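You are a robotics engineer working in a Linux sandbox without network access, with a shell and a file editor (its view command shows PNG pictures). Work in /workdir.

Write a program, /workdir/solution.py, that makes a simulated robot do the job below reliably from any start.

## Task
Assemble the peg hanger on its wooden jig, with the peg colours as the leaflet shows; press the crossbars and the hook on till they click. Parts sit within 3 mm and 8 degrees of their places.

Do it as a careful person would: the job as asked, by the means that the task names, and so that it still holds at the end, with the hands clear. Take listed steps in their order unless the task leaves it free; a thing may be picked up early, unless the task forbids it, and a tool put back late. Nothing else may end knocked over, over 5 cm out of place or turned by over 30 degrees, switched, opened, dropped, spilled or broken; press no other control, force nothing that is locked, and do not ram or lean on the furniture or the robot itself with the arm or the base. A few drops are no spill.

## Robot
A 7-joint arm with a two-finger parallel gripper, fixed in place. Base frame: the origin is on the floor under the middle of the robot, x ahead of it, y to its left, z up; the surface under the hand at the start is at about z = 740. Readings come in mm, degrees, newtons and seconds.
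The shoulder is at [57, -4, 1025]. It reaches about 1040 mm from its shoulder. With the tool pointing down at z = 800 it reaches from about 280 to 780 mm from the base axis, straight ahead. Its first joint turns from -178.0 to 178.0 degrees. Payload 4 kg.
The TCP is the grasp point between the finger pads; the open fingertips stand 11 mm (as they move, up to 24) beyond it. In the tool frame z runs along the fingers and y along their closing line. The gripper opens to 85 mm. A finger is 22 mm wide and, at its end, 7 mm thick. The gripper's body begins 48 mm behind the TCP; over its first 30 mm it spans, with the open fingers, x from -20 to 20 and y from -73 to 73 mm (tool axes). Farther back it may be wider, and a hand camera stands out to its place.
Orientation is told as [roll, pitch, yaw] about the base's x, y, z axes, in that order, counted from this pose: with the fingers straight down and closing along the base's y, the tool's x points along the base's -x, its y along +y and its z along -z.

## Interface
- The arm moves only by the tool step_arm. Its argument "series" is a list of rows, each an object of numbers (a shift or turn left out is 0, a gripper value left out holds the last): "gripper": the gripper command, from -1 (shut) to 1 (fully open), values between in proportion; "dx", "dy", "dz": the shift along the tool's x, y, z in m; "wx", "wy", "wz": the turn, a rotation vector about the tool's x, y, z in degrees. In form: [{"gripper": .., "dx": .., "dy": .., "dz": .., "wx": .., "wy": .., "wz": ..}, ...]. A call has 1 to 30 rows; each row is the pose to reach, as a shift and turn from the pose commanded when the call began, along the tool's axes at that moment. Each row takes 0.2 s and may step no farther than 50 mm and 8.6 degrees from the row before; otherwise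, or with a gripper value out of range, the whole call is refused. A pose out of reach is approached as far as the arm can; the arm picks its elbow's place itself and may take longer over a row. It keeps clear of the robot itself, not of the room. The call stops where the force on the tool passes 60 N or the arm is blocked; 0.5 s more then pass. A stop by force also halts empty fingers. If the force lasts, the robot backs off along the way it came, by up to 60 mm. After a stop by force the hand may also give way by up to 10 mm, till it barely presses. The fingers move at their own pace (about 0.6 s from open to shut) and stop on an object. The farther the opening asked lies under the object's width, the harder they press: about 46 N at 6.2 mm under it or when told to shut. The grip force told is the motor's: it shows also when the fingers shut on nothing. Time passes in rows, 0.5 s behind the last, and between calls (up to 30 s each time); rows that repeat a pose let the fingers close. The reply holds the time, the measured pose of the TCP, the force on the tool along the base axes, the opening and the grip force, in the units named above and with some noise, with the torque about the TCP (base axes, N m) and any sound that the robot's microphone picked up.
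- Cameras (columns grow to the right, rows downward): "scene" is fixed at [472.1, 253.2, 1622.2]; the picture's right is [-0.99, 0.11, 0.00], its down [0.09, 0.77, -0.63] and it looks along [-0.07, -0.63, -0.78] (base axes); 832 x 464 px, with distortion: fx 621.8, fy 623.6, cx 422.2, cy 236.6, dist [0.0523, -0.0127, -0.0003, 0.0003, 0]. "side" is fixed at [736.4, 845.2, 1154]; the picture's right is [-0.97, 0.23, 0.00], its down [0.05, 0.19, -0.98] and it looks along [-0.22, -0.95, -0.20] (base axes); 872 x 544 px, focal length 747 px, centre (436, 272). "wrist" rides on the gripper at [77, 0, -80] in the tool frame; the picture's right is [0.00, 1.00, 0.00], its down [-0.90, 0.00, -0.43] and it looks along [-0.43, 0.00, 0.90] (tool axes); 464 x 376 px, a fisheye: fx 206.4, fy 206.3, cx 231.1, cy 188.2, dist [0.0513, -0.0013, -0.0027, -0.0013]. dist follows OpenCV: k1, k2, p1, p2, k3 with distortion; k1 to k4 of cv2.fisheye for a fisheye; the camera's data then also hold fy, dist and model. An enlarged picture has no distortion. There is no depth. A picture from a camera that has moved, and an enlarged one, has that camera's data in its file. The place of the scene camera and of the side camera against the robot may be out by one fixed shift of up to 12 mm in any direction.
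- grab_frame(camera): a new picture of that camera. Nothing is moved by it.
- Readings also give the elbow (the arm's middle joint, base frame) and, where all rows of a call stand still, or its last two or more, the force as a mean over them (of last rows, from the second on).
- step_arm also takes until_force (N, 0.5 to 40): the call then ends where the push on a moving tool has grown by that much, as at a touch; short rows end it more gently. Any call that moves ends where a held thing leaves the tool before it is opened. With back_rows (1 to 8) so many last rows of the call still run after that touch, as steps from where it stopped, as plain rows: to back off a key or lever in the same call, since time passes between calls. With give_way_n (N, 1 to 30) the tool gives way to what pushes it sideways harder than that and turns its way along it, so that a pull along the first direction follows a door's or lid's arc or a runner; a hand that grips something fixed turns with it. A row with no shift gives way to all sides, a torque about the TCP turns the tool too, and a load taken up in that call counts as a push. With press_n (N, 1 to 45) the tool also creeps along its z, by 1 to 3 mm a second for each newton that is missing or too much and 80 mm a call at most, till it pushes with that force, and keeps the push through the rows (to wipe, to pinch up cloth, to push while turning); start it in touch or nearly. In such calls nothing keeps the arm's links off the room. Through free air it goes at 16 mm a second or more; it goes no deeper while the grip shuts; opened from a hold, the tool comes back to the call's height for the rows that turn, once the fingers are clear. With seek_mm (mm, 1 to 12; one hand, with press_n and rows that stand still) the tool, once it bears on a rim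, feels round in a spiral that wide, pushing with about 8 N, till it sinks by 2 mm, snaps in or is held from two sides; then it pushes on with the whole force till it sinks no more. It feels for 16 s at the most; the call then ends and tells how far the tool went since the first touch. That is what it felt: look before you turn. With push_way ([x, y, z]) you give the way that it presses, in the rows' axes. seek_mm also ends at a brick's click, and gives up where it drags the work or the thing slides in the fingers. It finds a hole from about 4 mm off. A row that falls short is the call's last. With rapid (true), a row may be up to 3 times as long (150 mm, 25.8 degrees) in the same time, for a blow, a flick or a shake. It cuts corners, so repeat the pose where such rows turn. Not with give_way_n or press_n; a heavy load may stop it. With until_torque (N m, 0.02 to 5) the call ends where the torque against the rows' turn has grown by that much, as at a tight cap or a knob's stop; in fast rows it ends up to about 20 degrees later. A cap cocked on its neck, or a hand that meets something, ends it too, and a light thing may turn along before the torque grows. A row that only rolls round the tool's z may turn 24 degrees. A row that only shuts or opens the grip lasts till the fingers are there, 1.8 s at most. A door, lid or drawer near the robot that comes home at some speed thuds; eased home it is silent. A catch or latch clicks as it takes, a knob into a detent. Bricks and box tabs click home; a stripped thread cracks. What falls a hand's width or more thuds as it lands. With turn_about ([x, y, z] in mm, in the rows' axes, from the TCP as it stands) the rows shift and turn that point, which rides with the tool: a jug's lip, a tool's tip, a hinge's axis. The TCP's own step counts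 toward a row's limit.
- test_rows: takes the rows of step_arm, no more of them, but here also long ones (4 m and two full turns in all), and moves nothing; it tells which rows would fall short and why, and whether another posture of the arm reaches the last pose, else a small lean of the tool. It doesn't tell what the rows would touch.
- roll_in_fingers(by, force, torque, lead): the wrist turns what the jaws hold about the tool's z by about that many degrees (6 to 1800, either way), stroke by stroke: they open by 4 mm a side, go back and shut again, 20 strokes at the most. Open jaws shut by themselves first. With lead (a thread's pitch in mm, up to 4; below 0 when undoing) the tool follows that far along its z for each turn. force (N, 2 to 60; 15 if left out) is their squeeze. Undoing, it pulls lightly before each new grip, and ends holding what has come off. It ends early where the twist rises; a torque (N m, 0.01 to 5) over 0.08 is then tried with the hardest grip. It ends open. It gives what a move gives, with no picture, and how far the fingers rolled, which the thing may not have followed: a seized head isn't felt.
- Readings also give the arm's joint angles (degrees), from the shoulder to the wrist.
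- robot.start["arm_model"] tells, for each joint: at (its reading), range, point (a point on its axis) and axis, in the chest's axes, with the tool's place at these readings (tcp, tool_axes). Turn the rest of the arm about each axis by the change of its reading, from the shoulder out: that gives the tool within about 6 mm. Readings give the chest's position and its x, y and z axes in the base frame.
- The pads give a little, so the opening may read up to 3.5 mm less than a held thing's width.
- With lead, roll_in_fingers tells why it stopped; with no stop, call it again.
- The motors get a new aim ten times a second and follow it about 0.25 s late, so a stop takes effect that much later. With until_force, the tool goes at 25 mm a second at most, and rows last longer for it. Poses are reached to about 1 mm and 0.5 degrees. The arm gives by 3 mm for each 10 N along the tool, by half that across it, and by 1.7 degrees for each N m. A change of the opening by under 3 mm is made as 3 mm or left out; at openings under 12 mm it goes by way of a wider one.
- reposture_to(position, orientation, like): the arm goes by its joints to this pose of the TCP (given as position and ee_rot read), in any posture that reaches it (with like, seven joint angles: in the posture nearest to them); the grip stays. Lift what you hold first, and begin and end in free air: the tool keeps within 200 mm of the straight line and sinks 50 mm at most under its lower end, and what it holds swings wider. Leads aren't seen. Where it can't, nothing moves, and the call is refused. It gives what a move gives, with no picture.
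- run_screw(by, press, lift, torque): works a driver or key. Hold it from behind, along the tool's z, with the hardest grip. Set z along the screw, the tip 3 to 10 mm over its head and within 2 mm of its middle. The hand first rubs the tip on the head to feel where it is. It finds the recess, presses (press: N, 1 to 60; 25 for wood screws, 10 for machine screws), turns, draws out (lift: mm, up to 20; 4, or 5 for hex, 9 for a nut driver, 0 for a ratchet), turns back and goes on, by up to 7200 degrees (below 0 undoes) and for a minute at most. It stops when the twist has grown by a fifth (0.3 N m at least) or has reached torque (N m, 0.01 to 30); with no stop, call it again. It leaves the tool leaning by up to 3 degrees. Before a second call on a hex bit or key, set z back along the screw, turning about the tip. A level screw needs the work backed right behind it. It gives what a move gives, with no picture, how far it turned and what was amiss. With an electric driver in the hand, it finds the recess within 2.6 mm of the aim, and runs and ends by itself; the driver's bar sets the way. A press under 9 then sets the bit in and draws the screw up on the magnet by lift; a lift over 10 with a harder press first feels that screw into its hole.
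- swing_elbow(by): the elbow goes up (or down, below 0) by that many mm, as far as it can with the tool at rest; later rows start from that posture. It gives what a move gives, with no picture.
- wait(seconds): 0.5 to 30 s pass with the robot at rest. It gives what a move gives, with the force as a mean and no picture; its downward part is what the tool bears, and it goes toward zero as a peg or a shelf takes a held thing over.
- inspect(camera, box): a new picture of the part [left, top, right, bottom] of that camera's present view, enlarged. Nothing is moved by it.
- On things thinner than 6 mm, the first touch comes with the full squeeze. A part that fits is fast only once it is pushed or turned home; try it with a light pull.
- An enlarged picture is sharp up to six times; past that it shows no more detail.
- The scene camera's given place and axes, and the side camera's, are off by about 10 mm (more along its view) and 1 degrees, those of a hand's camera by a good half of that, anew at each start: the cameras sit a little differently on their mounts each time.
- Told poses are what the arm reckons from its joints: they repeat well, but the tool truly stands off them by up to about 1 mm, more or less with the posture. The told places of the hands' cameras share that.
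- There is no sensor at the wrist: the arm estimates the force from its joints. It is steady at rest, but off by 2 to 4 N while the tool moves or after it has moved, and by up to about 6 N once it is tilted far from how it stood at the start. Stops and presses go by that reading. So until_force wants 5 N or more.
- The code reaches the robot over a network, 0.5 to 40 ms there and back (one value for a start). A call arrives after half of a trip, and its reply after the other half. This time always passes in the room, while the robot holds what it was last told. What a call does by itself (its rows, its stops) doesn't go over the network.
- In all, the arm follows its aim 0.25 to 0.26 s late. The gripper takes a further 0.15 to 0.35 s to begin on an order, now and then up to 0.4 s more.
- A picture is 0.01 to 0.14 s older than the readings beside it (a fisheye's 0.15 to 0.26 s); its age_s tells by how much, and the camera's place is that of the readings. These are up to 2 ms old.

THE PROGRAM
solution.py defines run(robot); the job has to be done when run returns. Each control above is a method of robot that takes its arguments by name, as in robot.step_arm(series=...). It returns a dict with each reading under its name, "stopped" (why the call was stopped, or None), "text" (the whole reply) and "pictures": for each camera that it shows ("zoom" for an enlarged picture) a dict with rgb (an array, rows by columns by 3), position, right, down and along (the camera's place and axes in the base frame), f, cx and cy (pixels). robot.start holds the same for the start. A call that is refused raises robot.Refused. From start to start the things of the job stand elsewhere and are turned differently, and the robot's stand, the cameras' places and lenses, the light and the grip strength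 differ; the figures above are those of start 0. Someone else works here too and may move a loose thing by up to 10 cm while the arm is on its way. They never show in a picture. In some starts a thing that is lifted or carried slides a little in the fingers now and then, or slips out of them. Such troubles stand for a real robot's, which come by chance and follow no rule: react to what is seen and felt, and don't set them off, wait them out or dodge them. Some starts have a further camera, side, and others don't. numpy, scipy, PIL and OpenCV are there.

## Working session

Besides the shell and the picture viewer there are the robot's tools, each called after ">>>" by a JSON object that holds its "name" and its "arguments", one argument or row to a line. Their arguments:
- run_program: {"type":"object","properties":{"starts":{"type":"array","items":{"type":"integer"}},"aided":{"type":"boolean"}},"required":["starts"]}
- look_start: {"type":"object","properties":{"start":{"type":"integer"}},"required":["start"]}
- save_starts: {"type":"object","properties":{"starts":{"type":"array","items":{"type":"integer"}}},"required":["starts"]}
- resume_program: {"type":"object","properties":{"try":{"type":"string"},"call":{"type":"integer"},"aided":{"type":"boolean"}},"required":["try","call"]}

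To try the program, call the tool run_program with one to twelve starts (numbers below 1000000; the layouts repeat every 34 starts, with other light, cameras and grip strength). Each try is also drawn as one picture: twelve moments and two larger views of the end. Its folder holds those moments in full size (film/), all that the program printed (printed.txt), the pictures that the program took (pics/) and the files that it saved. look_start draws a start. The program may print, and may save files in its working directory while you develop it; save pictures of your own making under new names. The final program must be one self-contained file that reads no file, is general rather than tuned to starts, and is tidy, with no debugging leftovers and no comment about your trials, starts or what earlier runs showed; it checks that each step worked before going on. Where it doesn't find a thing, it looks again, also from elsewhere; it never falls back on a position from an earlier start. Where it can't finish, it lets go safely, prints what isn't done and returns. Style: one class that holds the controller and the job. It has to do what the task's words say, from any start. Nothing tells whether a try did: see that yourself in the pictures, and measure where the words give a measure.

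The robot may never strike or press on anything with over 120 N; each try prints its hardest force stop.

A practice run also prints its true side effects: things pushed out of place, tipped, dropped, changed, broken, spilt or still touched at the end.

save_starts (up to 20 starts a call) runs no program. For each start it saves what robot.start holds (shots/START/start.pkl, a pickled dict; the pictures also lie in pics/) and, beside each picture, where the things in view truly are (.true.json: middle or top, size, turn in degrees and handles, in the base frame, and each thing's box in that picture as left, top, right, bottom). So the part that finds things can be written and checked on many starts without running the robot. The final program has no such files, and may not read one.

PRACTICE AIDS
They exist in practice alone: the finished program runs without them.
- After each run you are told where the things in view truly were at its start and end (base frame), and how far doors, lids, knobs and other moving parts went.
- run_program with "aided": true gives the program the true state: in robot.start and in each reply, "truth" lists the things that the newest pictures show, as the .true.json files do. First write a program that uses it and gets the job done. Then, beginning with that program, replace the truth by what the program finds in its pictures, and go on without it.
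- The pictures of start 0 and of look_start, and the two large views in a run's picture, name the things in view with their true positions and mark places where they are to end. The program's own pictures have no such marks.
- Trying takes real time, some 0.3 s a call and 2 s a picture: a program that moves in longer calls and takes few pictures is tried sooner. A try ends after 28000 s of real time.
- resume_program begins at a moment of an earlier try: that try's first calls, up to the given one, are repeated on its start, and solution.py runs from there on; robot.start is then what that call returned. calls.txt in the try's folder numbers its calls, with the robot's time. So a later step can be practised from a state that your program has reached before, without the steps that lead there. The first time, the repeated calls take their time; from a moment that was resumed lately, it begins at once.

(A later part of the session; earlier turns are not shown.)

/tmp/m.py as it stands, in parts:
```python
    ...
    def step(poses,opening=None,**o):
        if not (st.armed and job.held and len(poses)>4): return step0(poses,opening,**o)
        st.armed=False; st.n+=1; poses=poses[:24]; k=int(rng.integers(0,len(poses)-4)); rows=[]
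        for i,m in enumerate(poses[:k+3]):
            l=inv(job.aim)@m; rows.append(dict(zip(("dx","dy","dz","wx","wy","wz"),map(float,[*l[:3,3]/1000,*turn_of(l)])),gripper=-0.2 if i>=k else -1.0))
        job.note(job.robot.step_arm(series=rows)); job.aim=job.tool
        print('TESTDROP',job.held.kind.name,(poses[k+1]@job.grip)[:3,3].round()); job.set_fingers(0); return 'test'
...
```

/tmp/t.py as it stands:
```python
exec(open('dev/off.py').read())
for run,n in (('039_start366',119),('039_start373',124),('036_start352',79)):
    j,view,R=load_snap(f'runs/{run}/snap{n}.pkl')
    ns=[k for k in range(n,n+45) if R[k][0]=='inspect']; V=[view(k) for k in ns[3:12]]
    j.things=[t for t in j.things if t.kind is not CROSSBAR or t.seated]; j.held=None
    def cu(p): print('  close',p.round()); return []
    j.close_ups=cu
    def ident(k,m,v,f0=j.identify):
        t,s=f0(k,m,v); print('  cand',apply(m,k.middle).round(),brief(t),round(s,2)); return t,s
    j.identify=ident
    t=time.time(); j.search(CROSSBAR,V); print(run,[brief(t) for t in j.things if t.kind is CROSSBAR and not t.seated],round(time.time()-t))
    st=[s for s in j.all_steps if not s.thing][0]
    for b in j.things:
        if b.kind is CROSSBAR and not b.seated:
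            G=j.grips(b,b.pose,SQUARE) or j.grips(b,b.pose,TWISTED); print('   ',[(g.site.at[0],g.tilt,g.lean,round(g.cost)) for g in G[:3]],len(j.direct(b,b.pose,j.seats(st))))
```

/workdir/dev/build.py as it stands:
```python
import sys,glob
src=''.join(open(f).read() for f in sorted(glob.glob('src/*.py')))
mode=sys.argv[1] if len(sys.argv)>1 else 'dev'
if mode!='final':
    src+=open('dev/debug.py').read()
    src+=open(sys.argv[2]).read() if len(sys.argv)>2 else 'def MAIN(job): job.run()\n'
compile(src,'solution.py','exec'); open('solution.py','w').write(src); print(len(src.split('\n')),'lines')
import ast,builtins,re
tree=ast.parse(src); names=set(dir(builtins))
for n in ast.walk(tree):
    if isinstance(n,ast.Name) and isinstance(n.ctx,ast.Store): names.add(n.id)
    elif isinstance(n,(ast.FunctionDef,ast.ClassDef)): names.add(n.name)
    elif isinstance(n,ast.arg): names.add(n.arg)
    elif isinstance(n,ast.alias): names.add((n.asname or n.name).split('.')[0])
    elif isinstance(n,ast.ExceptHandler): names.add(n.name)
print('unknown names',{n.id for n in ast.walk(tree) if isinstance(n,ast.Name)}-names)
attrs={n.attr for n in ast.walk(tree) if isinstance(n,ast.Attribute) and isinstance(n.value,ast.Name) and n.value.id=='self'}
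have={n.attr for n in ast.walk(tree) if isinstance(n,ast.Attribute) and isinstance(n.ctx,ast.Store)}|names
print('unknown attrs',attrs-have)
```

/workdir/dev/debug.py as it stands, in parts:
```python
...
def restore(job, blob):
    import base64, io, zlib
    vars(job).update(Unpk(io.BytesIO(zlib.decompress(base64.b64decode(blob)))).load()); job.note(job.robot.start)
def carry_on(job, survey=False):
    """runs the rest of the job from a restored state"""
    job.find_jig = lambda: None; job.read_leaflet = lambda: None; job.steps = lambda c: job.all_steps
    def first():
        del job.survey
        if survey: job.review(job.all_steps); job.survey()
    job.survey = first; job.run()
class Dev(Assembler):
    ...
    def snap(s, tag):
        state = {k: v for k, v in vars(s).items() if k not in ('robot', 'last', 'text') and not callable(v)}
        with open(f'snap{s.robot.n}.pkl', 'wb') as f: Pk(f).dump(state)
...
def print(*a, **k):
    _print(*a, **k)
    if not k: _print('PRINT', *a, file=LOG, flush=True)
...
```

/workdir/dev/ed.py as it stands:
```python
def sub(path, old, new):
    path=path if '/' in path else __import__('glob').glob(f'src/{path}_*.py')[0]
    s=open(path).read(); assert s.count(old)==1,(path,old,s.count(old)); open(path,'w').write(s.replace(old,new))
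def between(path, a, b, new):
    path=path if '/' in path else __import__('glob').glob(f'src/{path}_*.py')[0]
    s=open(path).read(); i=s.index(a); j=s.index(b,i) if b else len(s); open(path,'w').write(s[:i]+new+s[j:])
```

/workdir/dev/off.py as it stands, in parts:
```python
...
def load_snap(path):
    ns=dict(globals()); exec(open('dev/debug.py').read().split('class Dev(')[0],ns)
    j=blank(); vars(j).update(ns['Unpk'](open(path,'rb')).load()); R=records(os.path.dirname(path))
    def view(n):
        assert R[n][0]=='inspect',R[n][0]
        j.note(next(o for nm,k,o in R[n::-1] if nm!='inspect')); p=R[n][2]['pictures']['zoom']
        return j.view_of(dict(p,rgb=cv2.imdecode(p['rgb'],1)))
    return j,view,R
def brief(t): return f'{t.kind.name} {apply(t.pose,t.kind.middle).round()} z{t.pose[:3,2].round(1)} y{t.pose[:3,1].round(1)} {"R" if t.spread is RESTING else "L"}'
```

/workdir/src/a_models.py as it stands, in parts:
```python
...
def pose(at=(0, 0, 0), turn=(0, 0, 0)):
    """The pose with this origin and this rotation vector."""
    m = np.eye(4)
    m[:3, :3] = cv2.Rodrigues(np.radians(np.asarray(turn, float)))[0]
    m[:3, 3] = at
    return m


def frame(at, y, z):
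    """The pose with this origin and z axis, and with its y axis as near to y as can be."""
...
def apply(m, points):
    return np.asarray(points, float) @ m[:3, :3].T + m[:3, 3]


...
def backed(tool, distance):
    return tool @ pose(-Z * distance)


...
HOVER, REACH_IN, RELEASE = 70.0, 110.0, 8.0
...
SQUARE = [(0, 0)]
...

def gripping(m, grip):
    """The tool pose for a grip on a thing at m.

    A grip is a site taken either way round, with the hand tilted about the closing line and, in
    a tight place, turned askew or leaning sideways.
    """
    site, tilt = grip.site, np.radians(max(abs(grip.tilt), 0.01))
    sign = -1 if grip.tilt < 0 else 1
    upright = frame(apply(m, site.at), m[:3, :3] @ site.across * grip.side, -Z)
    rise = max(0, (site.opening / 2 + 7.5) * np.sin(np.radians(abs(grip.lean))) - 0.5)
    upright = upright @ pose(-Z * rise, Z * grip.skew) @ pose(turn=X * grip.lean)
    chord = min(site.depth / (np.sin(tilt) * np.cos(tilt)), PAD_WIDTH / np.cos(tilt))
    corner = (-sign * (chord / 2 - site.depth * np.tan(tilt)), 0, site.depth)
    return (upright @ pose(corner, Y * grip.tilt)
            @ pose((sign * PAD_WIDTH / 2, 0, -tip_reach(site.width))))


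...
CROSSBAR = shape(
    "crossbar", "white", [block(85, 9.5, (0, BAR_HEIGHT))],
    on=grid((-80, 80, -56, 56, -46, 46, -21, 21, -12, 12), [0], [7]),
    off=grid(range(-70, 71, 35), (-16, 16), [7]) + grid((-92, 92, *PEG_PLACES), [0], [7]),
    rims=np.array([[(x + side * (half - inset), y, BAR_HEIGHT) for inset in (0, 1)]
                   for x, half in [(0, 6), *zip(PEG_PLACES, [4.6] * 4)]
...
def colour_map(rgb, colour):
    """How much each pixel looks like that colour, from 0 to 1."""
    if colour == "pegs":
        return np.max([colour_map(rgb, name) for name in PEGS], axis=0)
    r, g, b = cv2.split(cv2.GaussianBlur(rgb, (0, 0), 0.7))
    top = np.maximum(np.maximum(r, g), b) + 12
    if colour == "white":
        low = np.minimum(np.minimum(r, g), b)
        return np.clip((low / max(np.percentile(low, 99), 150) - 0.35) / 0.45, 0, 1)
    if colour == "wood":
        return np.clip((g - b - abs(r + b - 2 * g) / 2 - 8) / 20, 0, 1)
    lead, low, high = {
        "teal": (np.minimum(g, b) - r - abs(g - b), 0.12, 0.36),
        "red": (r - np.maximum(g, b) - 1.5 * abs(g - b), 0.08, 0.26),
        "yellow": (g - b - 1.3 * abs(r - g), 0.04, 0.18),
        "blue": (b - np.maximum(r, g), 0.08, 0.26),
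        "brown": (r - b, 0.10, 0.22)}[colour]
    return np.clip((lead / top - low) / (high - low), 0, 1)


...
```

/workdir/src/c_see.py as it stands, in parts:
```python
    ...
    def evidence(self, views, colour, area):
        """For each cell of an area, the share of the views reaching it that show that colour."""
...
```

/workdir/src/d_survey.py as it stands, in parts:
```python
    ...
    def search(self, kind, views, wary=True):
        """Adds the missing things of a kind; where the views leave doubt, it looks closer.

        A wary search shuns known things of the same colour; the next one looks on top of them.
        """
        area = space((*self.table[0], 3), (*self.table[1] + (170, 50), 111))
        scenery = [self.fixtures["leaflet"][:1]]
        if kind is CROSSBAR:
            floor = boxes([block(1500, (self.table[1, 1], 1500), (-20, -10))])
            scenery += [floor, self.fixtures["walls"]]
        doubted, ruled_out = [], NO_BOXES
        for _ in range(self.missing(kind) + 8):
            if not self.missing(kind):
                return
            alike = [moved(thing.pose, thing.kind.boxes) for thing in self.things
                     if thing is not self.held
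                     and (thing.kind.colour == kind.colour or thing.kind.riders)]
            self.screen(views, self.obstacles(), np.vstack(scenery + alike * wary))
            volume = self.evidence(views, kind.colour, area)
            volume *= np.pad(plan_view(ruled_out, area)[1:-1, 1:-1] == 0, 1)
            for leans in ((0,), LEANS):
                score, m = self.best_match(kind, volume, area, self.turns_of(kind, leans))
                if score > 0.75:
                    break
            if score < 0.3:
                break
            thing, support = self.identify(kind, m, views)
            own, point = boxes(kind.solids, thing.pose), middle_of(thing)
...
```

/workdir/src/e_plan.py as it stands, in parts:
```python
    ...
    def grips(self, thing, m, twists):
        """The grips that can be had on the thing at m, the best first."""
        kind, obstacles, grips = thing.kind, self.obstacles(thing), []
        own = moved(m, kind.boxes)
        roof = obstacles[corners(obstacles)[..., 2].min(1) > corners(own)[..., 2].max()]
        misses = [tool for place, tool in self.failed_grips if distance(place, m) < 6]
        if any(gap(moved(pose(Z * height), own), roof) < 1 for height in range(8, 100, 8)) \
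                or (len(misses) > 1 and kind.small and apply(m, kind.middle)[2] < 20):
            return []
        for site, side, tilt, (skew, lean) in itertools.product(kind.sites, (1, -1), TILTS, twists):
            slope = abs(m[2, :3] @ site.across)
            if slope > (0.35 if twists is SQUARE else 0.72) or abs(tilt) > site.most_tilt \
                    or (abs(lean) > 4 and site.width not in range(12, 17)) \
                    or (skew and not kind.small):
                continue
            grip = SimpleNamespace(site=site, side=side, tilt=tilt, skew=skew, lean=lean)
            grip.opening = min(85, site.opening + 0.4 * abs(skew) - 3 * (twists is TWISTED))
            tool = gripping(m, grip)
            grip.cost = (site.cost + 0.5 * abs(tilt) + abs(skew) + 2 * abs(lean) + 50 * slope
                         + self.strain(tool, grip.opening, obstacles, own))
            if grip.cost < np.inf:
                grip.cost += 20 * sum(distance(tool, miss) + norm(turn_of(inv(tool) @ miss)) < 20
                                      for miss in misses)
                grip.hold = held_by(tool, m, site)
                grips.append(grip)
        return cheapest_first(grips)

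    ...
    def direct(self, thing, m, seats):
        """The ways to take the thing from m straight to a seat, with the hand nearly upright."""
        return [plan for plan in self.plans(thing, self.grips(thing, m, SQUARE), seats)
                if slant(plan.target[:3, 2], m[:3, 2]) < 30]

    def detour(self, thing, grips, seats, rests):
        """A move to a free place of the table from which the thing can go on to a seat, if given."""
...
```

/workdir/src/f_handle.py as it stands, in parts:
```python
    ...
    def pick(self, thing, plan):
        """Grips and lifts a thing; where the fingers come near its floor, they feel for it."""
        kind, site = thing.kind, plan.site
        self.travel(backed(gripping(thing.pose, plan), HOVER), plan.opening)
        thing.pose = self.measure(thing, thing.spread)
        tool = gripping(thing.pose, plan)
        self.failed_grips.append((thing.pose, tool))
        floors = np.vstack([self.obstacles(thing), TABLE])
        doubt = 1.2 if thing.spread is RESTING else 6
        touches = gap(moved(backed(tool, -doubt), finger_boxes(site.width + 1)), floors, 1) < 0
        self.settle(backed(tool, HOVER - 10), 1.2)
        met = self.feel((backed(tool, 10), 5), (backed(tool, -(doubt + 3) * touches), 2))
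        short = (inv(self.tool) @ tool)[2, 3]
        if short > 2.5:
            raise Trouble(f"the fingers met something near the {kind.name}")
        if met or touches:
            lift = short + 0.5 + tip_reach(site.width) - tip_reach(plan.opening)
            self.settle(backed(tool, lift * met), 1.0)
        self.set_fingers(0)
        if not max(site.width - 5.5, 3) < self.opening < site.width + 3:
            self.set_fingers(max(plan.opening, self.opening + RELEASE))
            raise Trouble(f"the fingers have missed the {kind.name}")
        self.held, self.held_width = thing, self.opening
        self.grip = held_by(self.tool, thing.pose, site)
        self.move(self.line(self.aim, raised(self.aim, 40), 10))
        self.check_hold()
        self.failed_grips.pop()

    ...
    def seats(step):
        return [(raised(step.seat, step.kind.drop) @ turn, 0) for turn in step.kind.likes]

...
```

View /workdir/v/a.png

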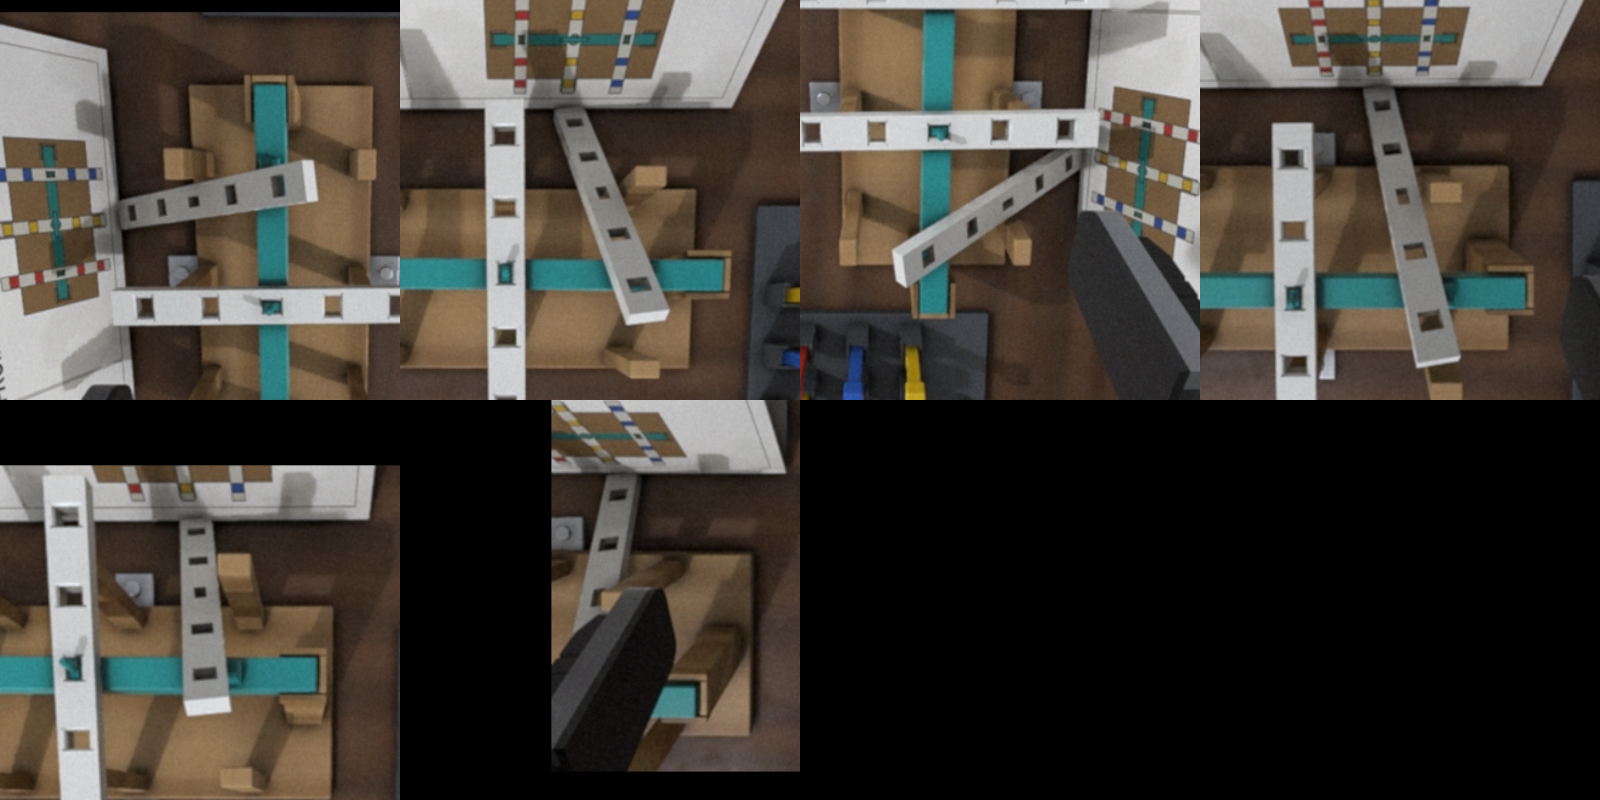

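```bash
cd /workdir && cat > /tmp/e.py <<'EOF'
exec(open('dev/ed.py').read())
sub('a',"""    if colour == "white":
        low = np.minimum(np.minimum(r, g), b)
        return np.clip((low / max(np.percentile(low, 99), 150) - 0.35) / 0.45, 0, 1)
""","""    if colour in ("white", "grey"):
        low = np.minimum(np.minimum(r, g), b)
        level = low / max(np.percentile(low, 99), 150)
        return np.clip((level - 0.35) / (0.45 if colour == "white" else 0.15), 0, 1)
""")
sub('d',"""            volume = self.evidence(views, kind.colour, area)
            volume *=""","""            volume = self.evidence(views, colour, area)
            volume *=""")
sub('d',"""        scenery = [self.fixtures["leaflet"][:1]]
        if kind is CROSSBAR:
""","""        scenery, colour = [self.fixtures["leaflet"][:1]], kind.colour
        if kind is CROSSBAR:
            colour = colour if wary else "grey"
""")
EOF
python /tmp/e.py && python /tmp/t.py
```

```text
  cand [523 -107 92] crossbar [523 -107 92] z[-0.6 0.8 0] y[0.7 0.6 0.3] L 0.0
  cand [-58 11 96] crossbar [-57 11 96] z[0.8 0.6 0.2] y[0.5 -0.8 0.2] L 0.21
  cand [-61 -24 91] crossbar [-63 -20 91] z[0.2 -1 0.2] y[-1 -0.2 0] L 0.2
  cand [376 80 4] crossbar [380 79 4] z[0 -0 1] y[1 0 -0] R 0.02
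  cand [3 -0 84] crossbar [-0 0 85] z[-0.1 0 1] y[-1 -0 -0.1] L 0.98
  cand [-55 -43 60] crossbar [-54 -44 57] z[-0.1 -0.6 0.8] y[-1 -0 -0.2] L 0.99
  close [-54 -44 57]
  cand [-55 -43 60] crossbar [-54 -44 57] z[-0.1 -0.6 0.8] y[-1 -0 -0.2] L 0.99
039_start366 ['crossbar [-54 -44 57] z[-0.1 -0.6 0.8] y[-1 -0 -0.2] L'] 45
    [(np.float64(20.0), 0, 0, 20), (np.float64(20.0), 4, 0, 22), (np.float64(20.0), -4, 0, 25)] 0
  cand [157 59 4] crossbar [158 60 4] z[0 -0 1] y[-1 0.1 0] R 0.99
  cand [519 -103 88] crossbar [519 -103 88] z[-0.4 0.9 0] y[0.9 0.4 0.3] L 0.0
  cand [76 -65 187] crossbar [76 -65 187] z[0 1 0.3] y[1 -0 0] L 0.0
  cand [376 77 4] crossbar [380 78 6] z[0.5 0.1 0.9] y[0.9 -0.1 -0.5] L 0.02
  cand [157 59 4] crossbar [158 60 4] z[0 -0 1] y[-1 0.1 0] R 0.99
  cand [76 -0 88] crossbar [74 -2 92] z[0.2 0 1] y[-1 0 0.2] L 0.86
  close [74 -2 92]
  cand [76 -0 88] crossbar [74 -2 92] z[0.2 0 1] y[-1 0 0.2] L 0.86
039_start373 ['crossbar [158 60 4] z[0 -0 1] y[-1 0.1 0] R', 'crossbar [74 -2 92] z[0.2 0 1] y[-1 0 0.2] L'] 44
    [(np.float64(74.0), 0, 0, 37), (np.float64(74.0), -4, 0, 39), (np.float64(74.0), 4, 0, 41)] 2
    [(np.float64(0.0), 0, 0, 8), (np.float64(0.0), 4, 0, 10), (np.float64(0.0), -4, 0, 10)] 1
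  cand [176 -2 4] crossbar [174 -1 4] z[0 0 1] y[-1 0 0] R 0.78
  cand [19 62 43] crossbar [19 63 49] z[-0.1 0.5 0.9] y[1 0.3 -0] L 0.95
  close [19 63 49]
  cand [19 62 43] crossbar [19 63 49] z[-0.1 0.5 0.9] y[1 0.3 -0] L 0.95
036_start352 ['crossbar [174 -1 4] z[0 0 1] y[-1 0 0] R', 'crossbar [19 63 49] z[-0.1 0.5 0.9] y[1 0.3 -0] L'] 5
    [(np.float64(50.0), 0, 0, 25), (np.float64(-50.0), 4, 0, 27), (np.float64(50.0), 4, 0, 27)] 1
    [(np.float64(-50.0), 0, 0, 26), (np.float64(-50.0), 4, 0, 28), (np.float64(-50.0), -4, 0, 28)] 0
```

```bash
cd /workdir && cat dev/resume.py; sed -n 1,200p dev/debug.py; cat dev/ev.sh; cat > dev/m_surv.py <<'EOF'
def MAIN(job):
    global SETBACKS
    SETBACKS=6
    restore(job,SNAP); carry_on(job,survey=True)
EOF
python dev/resume.py runs/039_start366/snap119.pkl dev/m_surv.py
```

```text
"""python dev/resume.py SNAPFILE MAIN.py : dev build with that snapshot embedded as SNAP"""
import sys,base64,zlib,subprocess
blob=base64.b64encode(zlib.compress(open(sys.argv[1],'rb').read())).decode()
open('/tmp/main.py','w').write(f'SNAP = "{blob}"\n'+open(sys.argv[2]).read())
subprocess.run([sys.executable,'dev/build.py','dev','/tmp/main.py'])


# ================================================================ development only
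import sys, pickle, time, os, traceback
np.set_printoptions(suppress=True, linewidth=200, precision=2, formatter={'float_kind': lambda v: f'{v:.1f}'.replace('.0', '').replace('-0 ', '0 '), 'int_kind': str})
class Rec:
    def __init__(s, r):
        s.r, s.start, s.Refused, s.f, s.n, s.np = r, r.start, r.Refused, open('rec.pkl', 'wb'), 0, 0
        if 'wrist' not in r.start.get('pictures', {}): s.start = dict(r.start, pictures=r.grab_frame(camera='wrist')['pictures'])
        s.save('start', {}, s.start)
    def save(s, name, kw, o):
        o = dict(o)
        if 'pictures' in o: o['pictures'] = {k: dict(p, rgb=cv2.imencode('.png', p['rgb'])[1]) for k, p in o['pictures'].items()}
        pickle.dump((name, kw, o), s.f); s.f.flush()
    def __getattr__(s, name):
        def call(**kw):
            o = getattr(s.r, name)(**kw); s.n += 1; s.save(name, kw, o); return o
        return call
def fmt(m): return f'{np.round(m[:3,3],1)}{np.round(turn_of(m),1)}'
def tfmt(m): return f'{np.round(m[:3,3],1)} psi {angle(Y,m[:3,1],Z):.0f} lean {slant(m[:3,2],-Z):.0f}'
NAMED = {'RESTING': RESTING, 'LOOSE': LOOSE, **{k.name: k for k in [JIG, RACK, LEAFLET] + [p[0] for p in PARTS.values()]}}
class Pk(pickle.Pickler):
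    def persistent_id(s, o): return next((n for n, v in NAMED.items() if v is o), None)
class Unpk(pickle.Unpickler):
    def persistent_load(s, n): return NAMED[n]
def restore(job, blob):
    import base64, io, zlib
    vars(job).update(Unpk(io.BytesIO(zlib.decompress(base64.b64decode(blob)))).load()); job.note(job.robot.start)
def carry_on(job, survey=False):
    """runs the rest of the job from a restored state"""
    job.find_jig = lambda: None; job.read_leaflet = lambda: None; job.steps = lambda c: job.all_steps
    def first():
        del job.survey
        if survey: job.review(job.all_steps); job.survey()
    job.survey = first; job.run()
class Dev(Assembler):
    nfit = 0; save_fits = True
    def log(s, *a): print(f'#{s.robot.n}', *a, file=LOG, flush=True)
    def step(s, poses, opening=None, **o):
        r = super().step(poses, opening, **o); t = s.text
        extra = [l for l in t.split('\n') if l.split(':')[0] not in ('clock','position','ee_rot','wrist_force','wrist_torque','opening','finger_force','joint angles','elbow','chest position','chest axes','mean force',"joints allow a turn about the tool's z of")]
        s.log(f' step{len(poses)}', ('' if opening is None else f'g{opening:.0f}') + ('uf' if o else ''), tfmt(s.tool), 'err', np.round(s.tool[:3,3]-poses[-1][:3,3],1), round(norm(turn_of(inv(s.tool)@poses[-1])),1), 'F', np.round(s.last['wrist_force']).astype(int), 'op', s.opening, (r or '')[:45], extra or '')
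        return r
    def pick(s, thing, plan):
        s.log('PICK', thing.kind.name, fmt(thing.pose), 'site', plan.site.at.round(), 'w', plan.site.width, 'side', plan.side, 'tilt', plan.tilt, plan.skew, plan.lean, 'cost', round(plan.cost), '->', fmt(getattr(plan, 'target', np.eye(4)))); super().pick(thing, plan)
    def insert(s, step, seat):
        s.log('INSERT', step.kind.name); t = super().insert(step, seat); s.log('  in at', fmt(inv(t) @ s.tool @ s.grip)); return t
    def snap(s, tag):
        state = {k: v for k, v in vars(s).items() if k not in ('robot', 'last', 'text') and not callable(v)}
        with open(f'snap{s.robot.n}.pkl', 'wb') as f: Pk(f).dump(state)
    def steps(s, colours): s.all_steps = super().steps(colours); return s.all_steps
    def do(s, step):
        step.tries -= 1; s.snap('do'); step.tries += 1; super().do(step)
    def press_home(s, *a): s.log('PRESS_HOME'); super().press_home(*a)
    def straighten(s, *a): s.log('STRAIGHTEN', np.round(s.joints)); super().straighten(*a)
    def put_back(s, *a): s.log('PUT_BACK'); super().put_back(*a)
    def join(s, *a): s.log('JOIN'); super().join(*a)
    def shove(s, thing, a, b, p):
        s.log('SHOVE', thing.kind.name, 'rake' if s.held else 'fingers', middle_of(thing).round(), thing.pose[:3,2].round(1), tfmt(a), (b-a)[:3,3].round(), '->', p.round()); t = super().shove(thing, a, b, p); s.log('  SHOVED to', middle_of(t).round(), t.pose[:3,2].round(1)); return t
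    def move_aside(s, *a): s.snap('aside'); super().move_aside(*a)
    def review(s, *a): s.log('REVIEW'); s.snap('review'); super().review(*a)
    def set_down(s, *a): s.log('SET_DOWN'); super().set_down(*a)
    def survey(s, *a):
        s.log('SURVEY'); super().survey(*a)
        if not os.path.exists('world.pkl'): pickle.dump((s.table, s.leaflet, s.rack, s.fixtures, [(t.kind.name, t.pose) for t in s.things], s.origin, s.mount, s.shoulder), open('world.pkl', 'wb'))
        for t in s.things:
            if not t.seated and ('peg' not in t.kind.name or abs(t.pose[2,2]) < 0.99): s.log('  found', t.kind.name, fmt(t.pose))
    def note(s, reply):
        s.text = reply['text']; s.last = reply; return super().note(reply)
    def fit(s, kind, guess, views, spread, screens, reach=5.0, axes=np.eye(4), calibrate=False):
        m, sup = super().fit(kind, guess, views, spread, screens, reach, axes, calibrate)
        s.nfit += 1
        if spread is SLID: return m, sup
        if len(views) == 1:
            v = views[0]
            with open('fits.pkl', 'ab') as f: pickle.dump((s.nfit, kind.name, guess, dict(vars(v), maps={}, rgb=cv2.imencode('.png', (v.rgb / s.balance).round().astype(np.uint8))[1]), s.balance, spread, screens, reach, axes, s.mount), f)
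        s.log(f' fit{s.nfit} {kind.name} v{len(views)} sup {sup:.2f}', fmt(inv(axes) @ m), 'd', np.round(apply(inv(axes) @ m, kind.middle) - apply(inv(axes) @ guess, kind.middle), 1), np.round(turn_of(inv(axes) @ m @ inv(guess) @ axes), 1))
        if s.save_fits and len(views) <= 2:
            v = views[-1]; im = v.rgb[:, :, ::-1].clip(0, 255).astype(np.uint8).copy(); p, sp, n = s.outline(kind, m, v, screens)
            if len(sp):
                o, g = s.edges(v, kind.colour, sp, n, 3)
                for (x, y), gg in zip(sp, g & (abs(o) < 1.5)): cv2.circle(im, (int(round(x)), int(round(y))), 0 if gg else 1, (0, 255, 0) if gg else (255, 0, 255), -1)
            cv2.imwrite(f'{OUT}fit{s.nfit}.jpg', im)
        return m, sup
OUT = ''
_print = print
def print(*a, **k):
    _print(*a, **k)
    if not k: _print('PRINT', *a, file=LOG, flush=True)
def run(robot):
    global LOG
    LOG = open('log.txt', 'w'); job = Dev(Rec(robot)); t = time.process_time()
    try: MAIN(job)
    except Exception: print(' < '.join(f'{f.name}:{f.lineno}' for f in traceback.extract_tb(sys.exc_info()[2])[:1:-1]), repr(sys.exc_info()[1]))
    print('calls', job.robot.n, 'cpu', round(time.process_time() - t), 'clock', job.last['clock'])
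#!/bin/bash
# events of a run
grep -E "PRINT|SHOVE|JOIN|PUT_BACK|found|PICK|STRAIGHTEN" runs/$1*/log.txt | sed 's/ site / /; s/ side / s/; s/ tilt / t/; s/ cost / c/' | grep -vE "PICK (red|yellow|blue) peg \[[^]]* 6\]\[-?0 -?0 " | cut -c1-${2:-150}
1850 lines
unknown names set()
unknown attrs set()
```

>>> {"name": "resume_program", "arguments": {
  "try": "039_start366",
  "call": 119
}}

```text
start 366: the program ran to its end; ended at 794 s after 191 calls; force stops 0; side effects: none; picture: runs/040_start366/film.png
truly, at the start (base frame, mm): hanger spine middle [677.0, -101.0, 754.0], turned 131.0 degrees; red peg middle [237.0, -449.0, 779.0], turned -135.0 degrees; red peg middle [237.0, -392.0, 779.0], turned -135.0 degrees; red peg middle [209.0, -534.0, 779.0], turned -135.0 degrees; red peg middle [209.0, -477.0, 779.0], turned -135.0 degrees; yellow peg middle [152.0, -477.0, 779.0], turned -135.0 degrees; yellow peg middle [294.0, -449.0, 779.0], turned -135.0 degrees; yellow peg middle [209.0, -421.0, 779.0], turned -135.0 degrees; yellow peg middle [237.0, -505.0, 779.0], turned -135.0 degrees; blue peg middle [265.0, -477.0, 779.0], turned -135.0 degrees; blue peg middle [180.0, -449.0, 779.0], turned -135.0 degrees; blue peg middle [265.0, -421.0, 779.0], turned -135.0 degrees; blue peg middle [181.0, -506.0, 779.0], turned -135.0 degrees; white crossbar middle [533.0, -195.0, 744.0], turned -130.0 degrees; white crossbar middle [374.0, -190.0, 744.0], turned 137.0 degrees; white crossbar middle [598.0, -94.0, 744.0], turned -139.0 degrees
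truly, at the end (base frame, mm): hanger spine middle [432.0, -325.0, 824.0], turned 45.0 degrees; red peg middle [237.0, -449.0, 779.0], turned -135.0 degrees; red peg middle [237.0, -392.0, 779.0], turned -135.0 degrees; red peg middle [209.0, -534.0, 779.0], turned -135.0 degrees; red peg middle [209.0, -477.0, 779.0], turned -135.0 degrees; yellow peg middle [152.0, -477.0, 779.0], turned -135.0 degrees; yellow peg middle [294.0, -449.0, 779.0], turned -135.0 degrees; yellow peg middle [209.0, -421.0, 779.0], turned -135.0 degrees; yellow peg middle [237.0, -505.0, 779.0], turned -135.0 degrees; blue peg middle [265.0, -477.0, 779.0], turned -135.0 degrees; blue peg middle [180.0, -449.0, 779.0], turned -135.0 degrees; blue peg middle [265.0, -421.0, 779.0], turned -135.0 degrees; blue peg middle [181.0, -506.0, 779.0], turned -135.0 degrees; white crossbar middle [432.0, -325.0, 824.0], turned -134.0 degrees; white crossbar middle [424.0, -394.0, 796.0], turned -128.0 degrees; white crossbar middle [485.0, -272.0, 824.0], turned -135.0 degrees
there is no way to take the crossbar
there is no way to take the crossbar
there is no way to take the crossbar
there is no way to take the crossbar
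there is no way to take the crossbar
there is no way to take the crossbar
Not done: crossbar, red peg, red peg, red peg, red peg, yellow peg, yellow peg, yellow peg, yellow peg, blue peg, blue peg, blue peg, blue peg, hook
calls 190 cpu 304 clock 794.2
```

```bash
cd /workdir && cat > /tmp/e.py <<'EOF'
exec(open('dev/ed.py').read())
sub('a','''def gripping(m, grip):
    """The tool pose for a grip on a thing at m.

    A grip is a site taken either way round, with the hand tilted about the closing line and, in
    a tight place, turned askew or leaning sideways.
    """
    site, tilt = grip.site, np.radians(max(abs(grip.tilt), 0.01))
    sign = -1 if grip.tilt < 0 else 1
    upright = frame(apply(m, site.at), m[:3, :3] @ site.across * grip.side, -Z)
    rise = max(0, (site.opening / 2 + 7.5) * np.sin(np.radians(abs(grip.lean))) - 0.5)
    upright = upright @ pose(-Z * rise, Z * grip.skew) @ pose(turn=X * grip.lean)
''','''def gripping(kind, m, grip):
    """The tool pose for a grip on a thing at m.

    A grip is a site taken from above, on a long part square to its length, and either way round.
    The hand may be tilted about the closing line and, in a tight place, be askew or lean sideways.
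    """
    site, tilt = grip.site, np.radians(max(abs(grip.tilt), 0.01))
    sign = -1 if grip.tilt < 0 else 1
    down = -Z if kind.small else m[2, 0] * m[:3, 0] - Z
    tool = frame(apply(m, site.at), m[:3, :3] @ site.across * grip.side, down)
    rise = max(0, (site.opening / 2 + 7.5) * np.sin(np.radians(abs(grip.lean))) - 0.5)
    tool = tool @ pose(-Z * rise, Z * grip.skew) @ pose(turn=X * grip.lean)
''')
sub('a',"    return (upright @ pose(corner, Y * grip.tilt)","    return (tool @ pose(corner, Y * grip.tilt)")
sub('e',"tool = gripping(m, grip)","tool = gripping(kind, m, grip)")
sub('f',"backed(gripping(thing.pose, plan), HOVER)","backed(gripping(kind, thing.pose, plan), HOVER)")
sub('f',"tool = gripping(thing.pose, plan)","tool = gripping(kind, thing.pose, plan)")
EOF
python /tmp/e.py; grep -n "gripping(" src/*.py dev/*.py | head; ls runs/040_start366/snap*; cat > /tmp/t3.py <<'EOF'
exec(open('dev/off.py').read())
import re as _re
f=sorted(glob.glob('runs/040_start366/snap*.pkl'),key=lambda s:int(_re.findall(r'snap(\d+)',s)[0]))
for p in f[:4]:
    j,view,R=load_snap(p); print(p,[brief(t) for t in j.things if t.kind is CROSSBAR and not t.seated])
    st=[s for s in j.all_steps if not s.thing][0]
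    for b in j.things:
        if b.kind is CROSSBAR and not b.seated:
            G=j.grips(b,b.pose,SQUARE); print('   ',[(g.site.at[0],g.tilt,g.lean,round(g.cost)) for g in G[:3]],len(j.direct(b,b.pose,j.seats(st))))
            pl=j.detour(b,G,j.seats(st),b.kind.rests); print(pl and (pl.site.at,pl.tilt,pl.cost,pl.target[:3,3]))
EOF
python /tmp/t3.py
```

```text
src/a_models.py:265:def gripping(kind, m, grip):
src/e_plan.py:39:            tool = gripping(kind, m, grip)
src/f_handle.py:50:        self.travel(backed(gripping(kind, thing.pose, plan), HOVER), plan.opening)
src/f_handle.py:52:        tool = gripping(kind, thing.pose, plan)
dev/m_carry.py:13:            job.travel(backed(gripping(peg.pose,plan),HOVER),plan.opening)
dev/m_carry.py:14:            peg.pose=job.measure(peg,RESTING); tool=gripping(peg.pose,plan); job.settle(backed(tool,30),1.2); job.move(job.line(job.aim,tool,8)); job.set_fingers(0)
dev/t_27.py:9:        g=SimpleNamespace(site=s,side=side,tilt=tilt,skew=sk,lean=ln); t=gripping(h.pose,g)
dev/t_rake.py:12:hold=held_by(gripping(np.eye(4),SimpleNamespace(site=site,side=1,tilt=0,skew=0,lean=0)),np.eye(4),site)
dev/why.py:23:            g=SimpleNamespace(site=s,side=side,tilt=tilt,skew=0,lean=lean); t=gripping(h.pose,g)
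runs/040_start366/snap0.pkl
runs/040_start366/snap125.pkl
runs/040_start366/snap126.pkl
runs/040_start366/snap156.pkl
runs/040_start366/snap157.pkl
runs/040_start366/snap189.pkl
runs/040_start366/snap30.pkl
runs/040_start366/snap31.pkl
runs/040_start366/snap63.pkl
runs/040_start366/snap64.pkl
runs/040_start366/snap94.pkl
runs/040_start366/snap95.pkl
runs/040_start366/snap0.pkl ['crossbar [56 136 4] z[0 0 1] y[-0 1 -0] R']
    [(np.float64(20.0), -42, 0, 31), (np.float64(50.0), -10, 0, 34), (np.float64(50.0), -20, 0, 35)] 2
(array([20, 0, 4]), -42, np.float64(36.584774103508366), array([332, 52, 0]))
runs/040_start366/snap30.pkl ['crossbar [-54 -44 57] z[-0 -0.6 0.8] y[1 0.1 0.1] L']
    [(np.float64(-50.0), 10, 0, 36), (np.float64(-50.0), 20, 0, 44), (np.float64(-74.0), 10, 0, 48)] 0
(array([-50, 0, 4]), 10, np.float64(43.83413215740181), array([332, 52, 0]))
runs/040_start366/snap31.pkl ['crossbar [-54 -44 57] z[-0 -0.6 0.8] y[1 0.1 0.1] L']
    [(np.float64(-50.0), 10, 0, 36), (np.float64(-50.0), 20, 0, 44), (np.float64(-74.0), 10, 0, 48)] 0
(array([-50, 0, 4]), 10, np.float64(43.83413215740181), array([332, 52, 0]))
runs/040_start366/snap63.pkl ['crossbar [-54 -44 56] z[-0 -0.6 0.8] y[1 0.1 0.1] L']
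    [(np.float64(-50.0), 10, 0, 38), (np.float64(-50.0), 20, 0, 46), (np.float64(-74.0), 10, 0, 48)] 0
(array([-50, 0, 4]), 10, np.float64(45.264019324760156), array([332, 52, 0]))
```

```bash
cd /workdir && cat > dev/m_bars.py <<'EOF'
def MAIN(job):
    """carries on till the first peg"""
    global SETBACKS
    SETBACKS=5
    restore(job,SNAP); do0=job.do
    def do(step):
        if step.kind.drop: raise SystemError('reached the pegs')
        do0(step)
    job.do=do; carry_on(job,survey=SURVEY)
EOF
(echo SURVEY=True; cat dev/m_bars.py) > /tmp/m.py; python dev/resume.py runs/039_start366/snap119.pkl /tmp/m.py
```

```text
1857 lines
unknown names set()
unknown attrs set()
```

>>> {"name": "resume_program", "arguments": {
  "try": "039_start366",
  "call": 119
}}

```text
start 366: the program ran to its end; ended at 822 s after 362 calls; force stops 0; side effects: none; picture: runs/041_start366/film.png
truly, at the start (base frame, mm): hanger spine middle [677.0, -101.0, 754.0], turned 131.0 degrees; red peg middle [237.0, -449.0, 779.0], turned -135.0 degrees; red peg middle [237.0, -392.0, 779.0], turned -135.0 degrees; red peg middle [209.0, -534.0, 779.0], turned -135.0 degrees; red peg middle [209.0, -477.0, 779.0], turned -135.0 degrees; yellow peg middle [152.0, -477.0, 779.0], turned -135.0 degrees; yellow peg middle [294.0, -449.0, 779.0], turned -135.0 degrees; yellow peg middle [209.0, -421.0, 779.0], turned -135.0 degrees; yellow peg middle [237.0, -505.0, 779.0], turned -135.0 degrees; blue peg middle [265.0, -477.0, 779.0], turned -135.0 degrees; blue peg middle [180.0, -449.0, 779.0], turned -135.0 degrees; blue peg middle [265.0, -421.0, 779.0], turned -135.0 degrees; blue peg middle [181.0, -506.0, 779.0], turned -135.0 degrees; white crossbar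 middle [533.0, -195.0, 744.0], turned -130.0 degrees; white crossbar middle [374.0, -190.0, 744.0], turned 137.0 degrees; white crossbar middle [598.0, -94.0, 744.0], turned -139.0 degrees
truly, at the end (base frame, mm): hanger spine middle [431.0, -326.0, 824.0], turned 45.0 degrees; red peg middle [237.0, -449.0, 779.0], turned -135.0 degrees; red peg middle [237.0, -392.0, 779.0], turned -135.0 degrees; red peg middle [209.0, -534.0, 779.0], turned -135.0 degrees; red peg middle [209.0, -477.0, 779.0], turned -135.0 degrees; yellow peg middle [152.0, -477.0, 779.0], turned -135.0 degrees; yellow peg middle [294.0, -449.0, 779.0], turned -135.0 degrees; yellow peg middle [209.0, -421.0, 779.0], turned -135.0 degrees; yellow peg middle [237.0, -505.0, 779.0], turned -135.0 degrees; blue peg middle [265.0, -477.0, 779.0], turned -135.0 degrees; blue peg middle [180.0, -449.0, 779.0], turned -135.0 degrees; blue peg middle [265.0, -421.0, 779.0], turned -135.0 degrees; blue peg middle [181.0, -506.0, 779.0], turned -135.0 degrees; white crossbar middle [431.0, -326.0, 824.0], turned -134.0 degrees; white crossbar middle [378.0, -379.0, 824.0], turned -135.0 degrees; white crossbar middle [484.0, -273.0, 824.0], turned -135.0 degrees
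the crossbar is not home
the crossbar is not home
the crossbar is not home
the crossbar is not home
the crossbar is not home
Not done: crossbar, red peg, red peg, red peg, red peg, yellow peg, yellow peg, yellow peg, yellow peg, blue peg, blue peg, blue peg, blue peg, hook
calls 361 cpu 83 clock 822.2
```

```bash
cd /workdir && bash dev/ev.sh 041; python dev/resume.py runs/039_start373/snap124.pkl /tmp/m.py
```

```text
#36   found crossbar [-54.2 -41.7 53.3][27.5 -33.8 94.2]
#36   found hook [194.2 40.6 9.5][-92.6 24.7 -22.6]
#36 PICK crossbar [-54.2 -41.7 53.3][27.5 -33.8 94.2] [50 0 4] w 19 s1 t10 0 0 c44 -> [332 52 0][0 0 90]
#48 PICK crossbar [331.8 51.9 0][-0 -0 89.8] [0 0 4] w 19 s1 t0 0 0 c0 -> [-75 0 80][0 0 90]
PRINT the crossbar is not home
#114   found crossbar [-75 -0.8 80.4][1.3 1.1 90.1]
#114   found hook [194.2 40.8 9.5][-92.6 24.7 -22.6]
#114 PICK crossbar [-75 -0.8 80.4][1.3 1.1 90.1] [0 0 4] w 19 s1 t0 0 0 c1 -> [-75 0 80][0 0 90]
#115 STRAIGHTEN [-10 -13 21 114 9 63 -18]
PRINT the crossbar is not home
#185   found crossbar [-75.3 -0.9 80][2.7 2.7 90]
#185   found hook [194.2 40.7 9.5][-92.6 24.7 -22.6]
#185 PICK crossbar [-75.3 -0.9 80][2.7 2.7 90] [0 0 4] w 19 s1 t0 0 0 c3 -> [-75 0 80][0 0 90]
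PRINT the crossbar is not home
#253   found crossbar [-74.6 -0.9 80][0.3 0.1 89.9]
#253   found hook [194.1 40.6 9.5][-92.6 24.7 -22.7]
#253 PICK crossbar [-74.6 -0.9 80][0.3 0.1 89.9] [0 0 4] w 19 s1 t0 0 0 c0 -> [-75 0 80][0 0 90]
#254 STRAIGHTEN [-27 -12 8 114 4 62 -11]
PRINT the crossbar is not home
#323   found crossbar [-76 -0.5 79.9][2.8 2.7 89.9]
#323   found hook [194.2 40.7 9.5][-92.6 24.7 -22.6]
#323 PICK crossbar [-76 -0.5 79.9][2.8 2.7 89.9] [0 0 4] w 19 s1 t0 0 0 c3 -> [-75 0 80][0 0 90]
PRINT the crossbar is not home
PRINT Not done: crossbar, red peg, red peg, red peg, red peg, yellow peg, yellow peg, yellow peg, yellow peg, blue peg, blue peg, blue peg, blue peg, 
PRINT calls 361 cpu 83 clock 822.2
1857 lines
unknown names set()
unknown attrs set()
```

>>> {"name": "resume_program", "arguments": {
  "try": "039_start373",
  "call": 124
}}

```text
start 373: the program ran to its end; ended at 391 s after 78 calls; force stops 0; side effects: none; picture: runs/042_start373/film.png
truly, at the start (base frame, mm): hanger spine middle [732.0, -237.0, 754.0], turned -45.0 degrees; red peg middle [308.0, -590.0, 779.0], turned -135.0 degrees; red peg middle [308.0, -534.0, 779.0], turned -135.0 degrees; red peg middle [280.0, -675.0, 779.0], turned -135.0 degrees; red peg middle [280.0, -619.0, 779.0], turned -135.0 degrees; yellow peg middle [223.0, -619.0, 779.0], turned -135.0 degrees; yellow peg middle [364.0, -590.0, 779.0], turned -135.0 degrees; yellow peg middle [280.0, -562.0, 779.0], turned -135.0 degrees; yellow peg middle [308.0, -647.0, 779.0], turned -135.0 degrees; blue peg middle [336.0, -619.0, 779.0], turned -135.0 degrees; blue peg middle [251.0, -590.0, 779.0], turned -135.0 degrees; blue peg middle [336.0, -562.0, 779.0], turned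 -135.0 degrees; blue peg middle [251.0, -647.0, 779.0], turned -135.0 degrees; white crossbar middle [571.0, -312.0, 744.0], turned 37.0 degrees; white crossbar middle [761.0, -218.0, 744.0], turned 46.0 degrees; white crossbar middle [710.0, -297.0, 744.0], turned -137.0 degrees
truly, at the end (base frame, mm): hanger spine middle [503.0, -467.0, 824.0], turned -135.0 degrees; red peg middle [308.0, -590.0, 779.0], turned -135.0 degrees; red peg middle [308.0, -534.0, 779.0], turned -135.0 degrees; red peg middle [280.0, -675.0, 779.0], turned -135.0 degrees; red peg middle [280.0, -619.0, 779.0], turned -135.0 degrees; yellow peg middle [223.0, -619.0, 779.0], turned -135.0 degrees; yellow peg middle [364.0, -590.0, 779.0], turned -135.0 degrees; yellow peg middle [280.0, -562.0, 779.0], turned -135.0 degrees; yellow peg middle [308.0, -647.0, 779.0], turned -135.0 degrees; blue peg middle [336.0, -619.0, 779.0], turned -135.0 degrees; blue peg middle [251.0, -590.0, 779.0], turned -135.0 degrees; blue peg middle [336.0, -562.0, 779.0], turned -135.0 degrees; blue peg middle [251.0, -647.0, 779.0], turned -135.0 degrees; white crossbar middle [450.0, -520.0, 824.0], turned 45.0 degrees; white crossbar middle [503.0, -467.0, 824.0], turned 45.0 degrees; white crossbar middle [556.0, -414.0, 824.0], turned -135.0 degrees
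do:1854 < work:1708 < assemble:1722 < run:1735 < carry_on:1785 SystemError('reached the pegs')
calls 77 cpu 31 clock 391.4
```

```bash
cd /workdir && bash dev/ev.sh 042; ls runs/039_start370/snap* | head -20; bash dev/ev.sh 039_start370 | head -20
```

```text
#30   found crossbar [157.5 60.1 -0][0 -0 82.3]
#30   found crossbar [73.6 -1.7 87.1][2.4 2.7 89.8]
#30   found hook [181.3 42.9 9.5][-94.3 12.9 -11.9]
#30 PICK crossbar [73.6 -1.7 87.1][2.4 2.7 89.8] [0 0 4] w 19 s1 t0 0 0 c3 -> [0 0 80][0 0 90]
#50 PICK crossbar [157.5 60.1 -0][0 -0 82.3] [74 0 4] w 19 s1 t0 0 0 c37 -> [-75 0 80][0 0 90]
PRINT do:1854 < work:1708 < assemble:1722 < run:1735 < carry_on:1785 SystemError('reached the pegs')
PRINT calls 77 cpu 31 clock 391.4
runs/039_start370/snap115.pkl
runs/039_start370/snap131.pkl
runs/039_start370/snap140.pkl
runs/039_start370/snap164.pkl
runs/039_start370/snap202.pkl
runs/039_start370/snap232.pkl
runs/039_start370/snap272.pkl
runs/039_start370/snap302.pkl
runs/039_start370/snap342.pkl
runs/039_start370/snap35.pkl
runs/039_start370/snap372.pkl
runs/039_start370/snap411.pkl
runs/039_start370/snap44.pkl
runs/039_start370/snap441.pkl
runs/039_start370/snap480.pkl
runs/039_start370/snap564.pkl
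runs/039_start370/snap586.pkl
runs/039_start370/snap610.pkl
runs/039_start370/snap625.pkl
runs/039_start370/snap649.pkl
#33   found crossbar [274.6 -1.7 0][-0 -0 89.9]
#33   found crossbar [204.7 -7.1 -0][0 0 -72.2]
#33   found crossbar [177.4 128.8 -0][-0 0 12.7]
#33   found spine [342.2 55.3 -0][-0 0 101.5]
#33   found hook [-9.3 104.5 9.5][-82.3 56.2 -51.5]
#35 PICK hook [-9.3 104.5 9.5][-82.3 56.2 -51.5] [0 0 17] w 16 s1 t-42 0 0 c43 -> [231.9 72.1 -0][0 0 120]
PRINT the arm was stopped on its way (stopped in row 6: the held thing left the tool; the commanded pose is now the measured one)
#68   found crossbar [274.5 -1.7 0][0 -0 89.9]
#68   found crossbar [204.5 -7.3 0][0 -0 107.8]
#68   found crossbar [177.2 128.5 -0][-0 0 12.6]
#68   found spine [342.2 55.2 -0][-0 0 101.6]
#68   found hook [57.6 30.6 20.5][-104.8 1.4 -5]
#68 PICK hook [57.6 30.6 20.5][-104.8 1.4 -5] [15 0 56] w 11 s-1 t10 0 4 c105 -> [294.2 -119.1 9.5][-92.6 24.8 -22.7]
#82 PICK spine [342.2 55.2 -0][-0 0 101.6] [0 0 5] w 16 s1 t0 0 0 c0 -> [0 0 70][0 0 0]
PRINT TESTDROP spine [-0 -0 94]
PRINT the arm was stopped on its way (test)
#115   found crossbar [274.4 -1.8 0][-0 0 90]
#115   found crossbar [204.6 -7.5 0][0 -0 107.8]
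#115   found crossbar [177.2 128.8 -0][-0 0 12.8]
#115   found spine [-0.9 24.1 44.4][-1.7 18.3 8.4]
```

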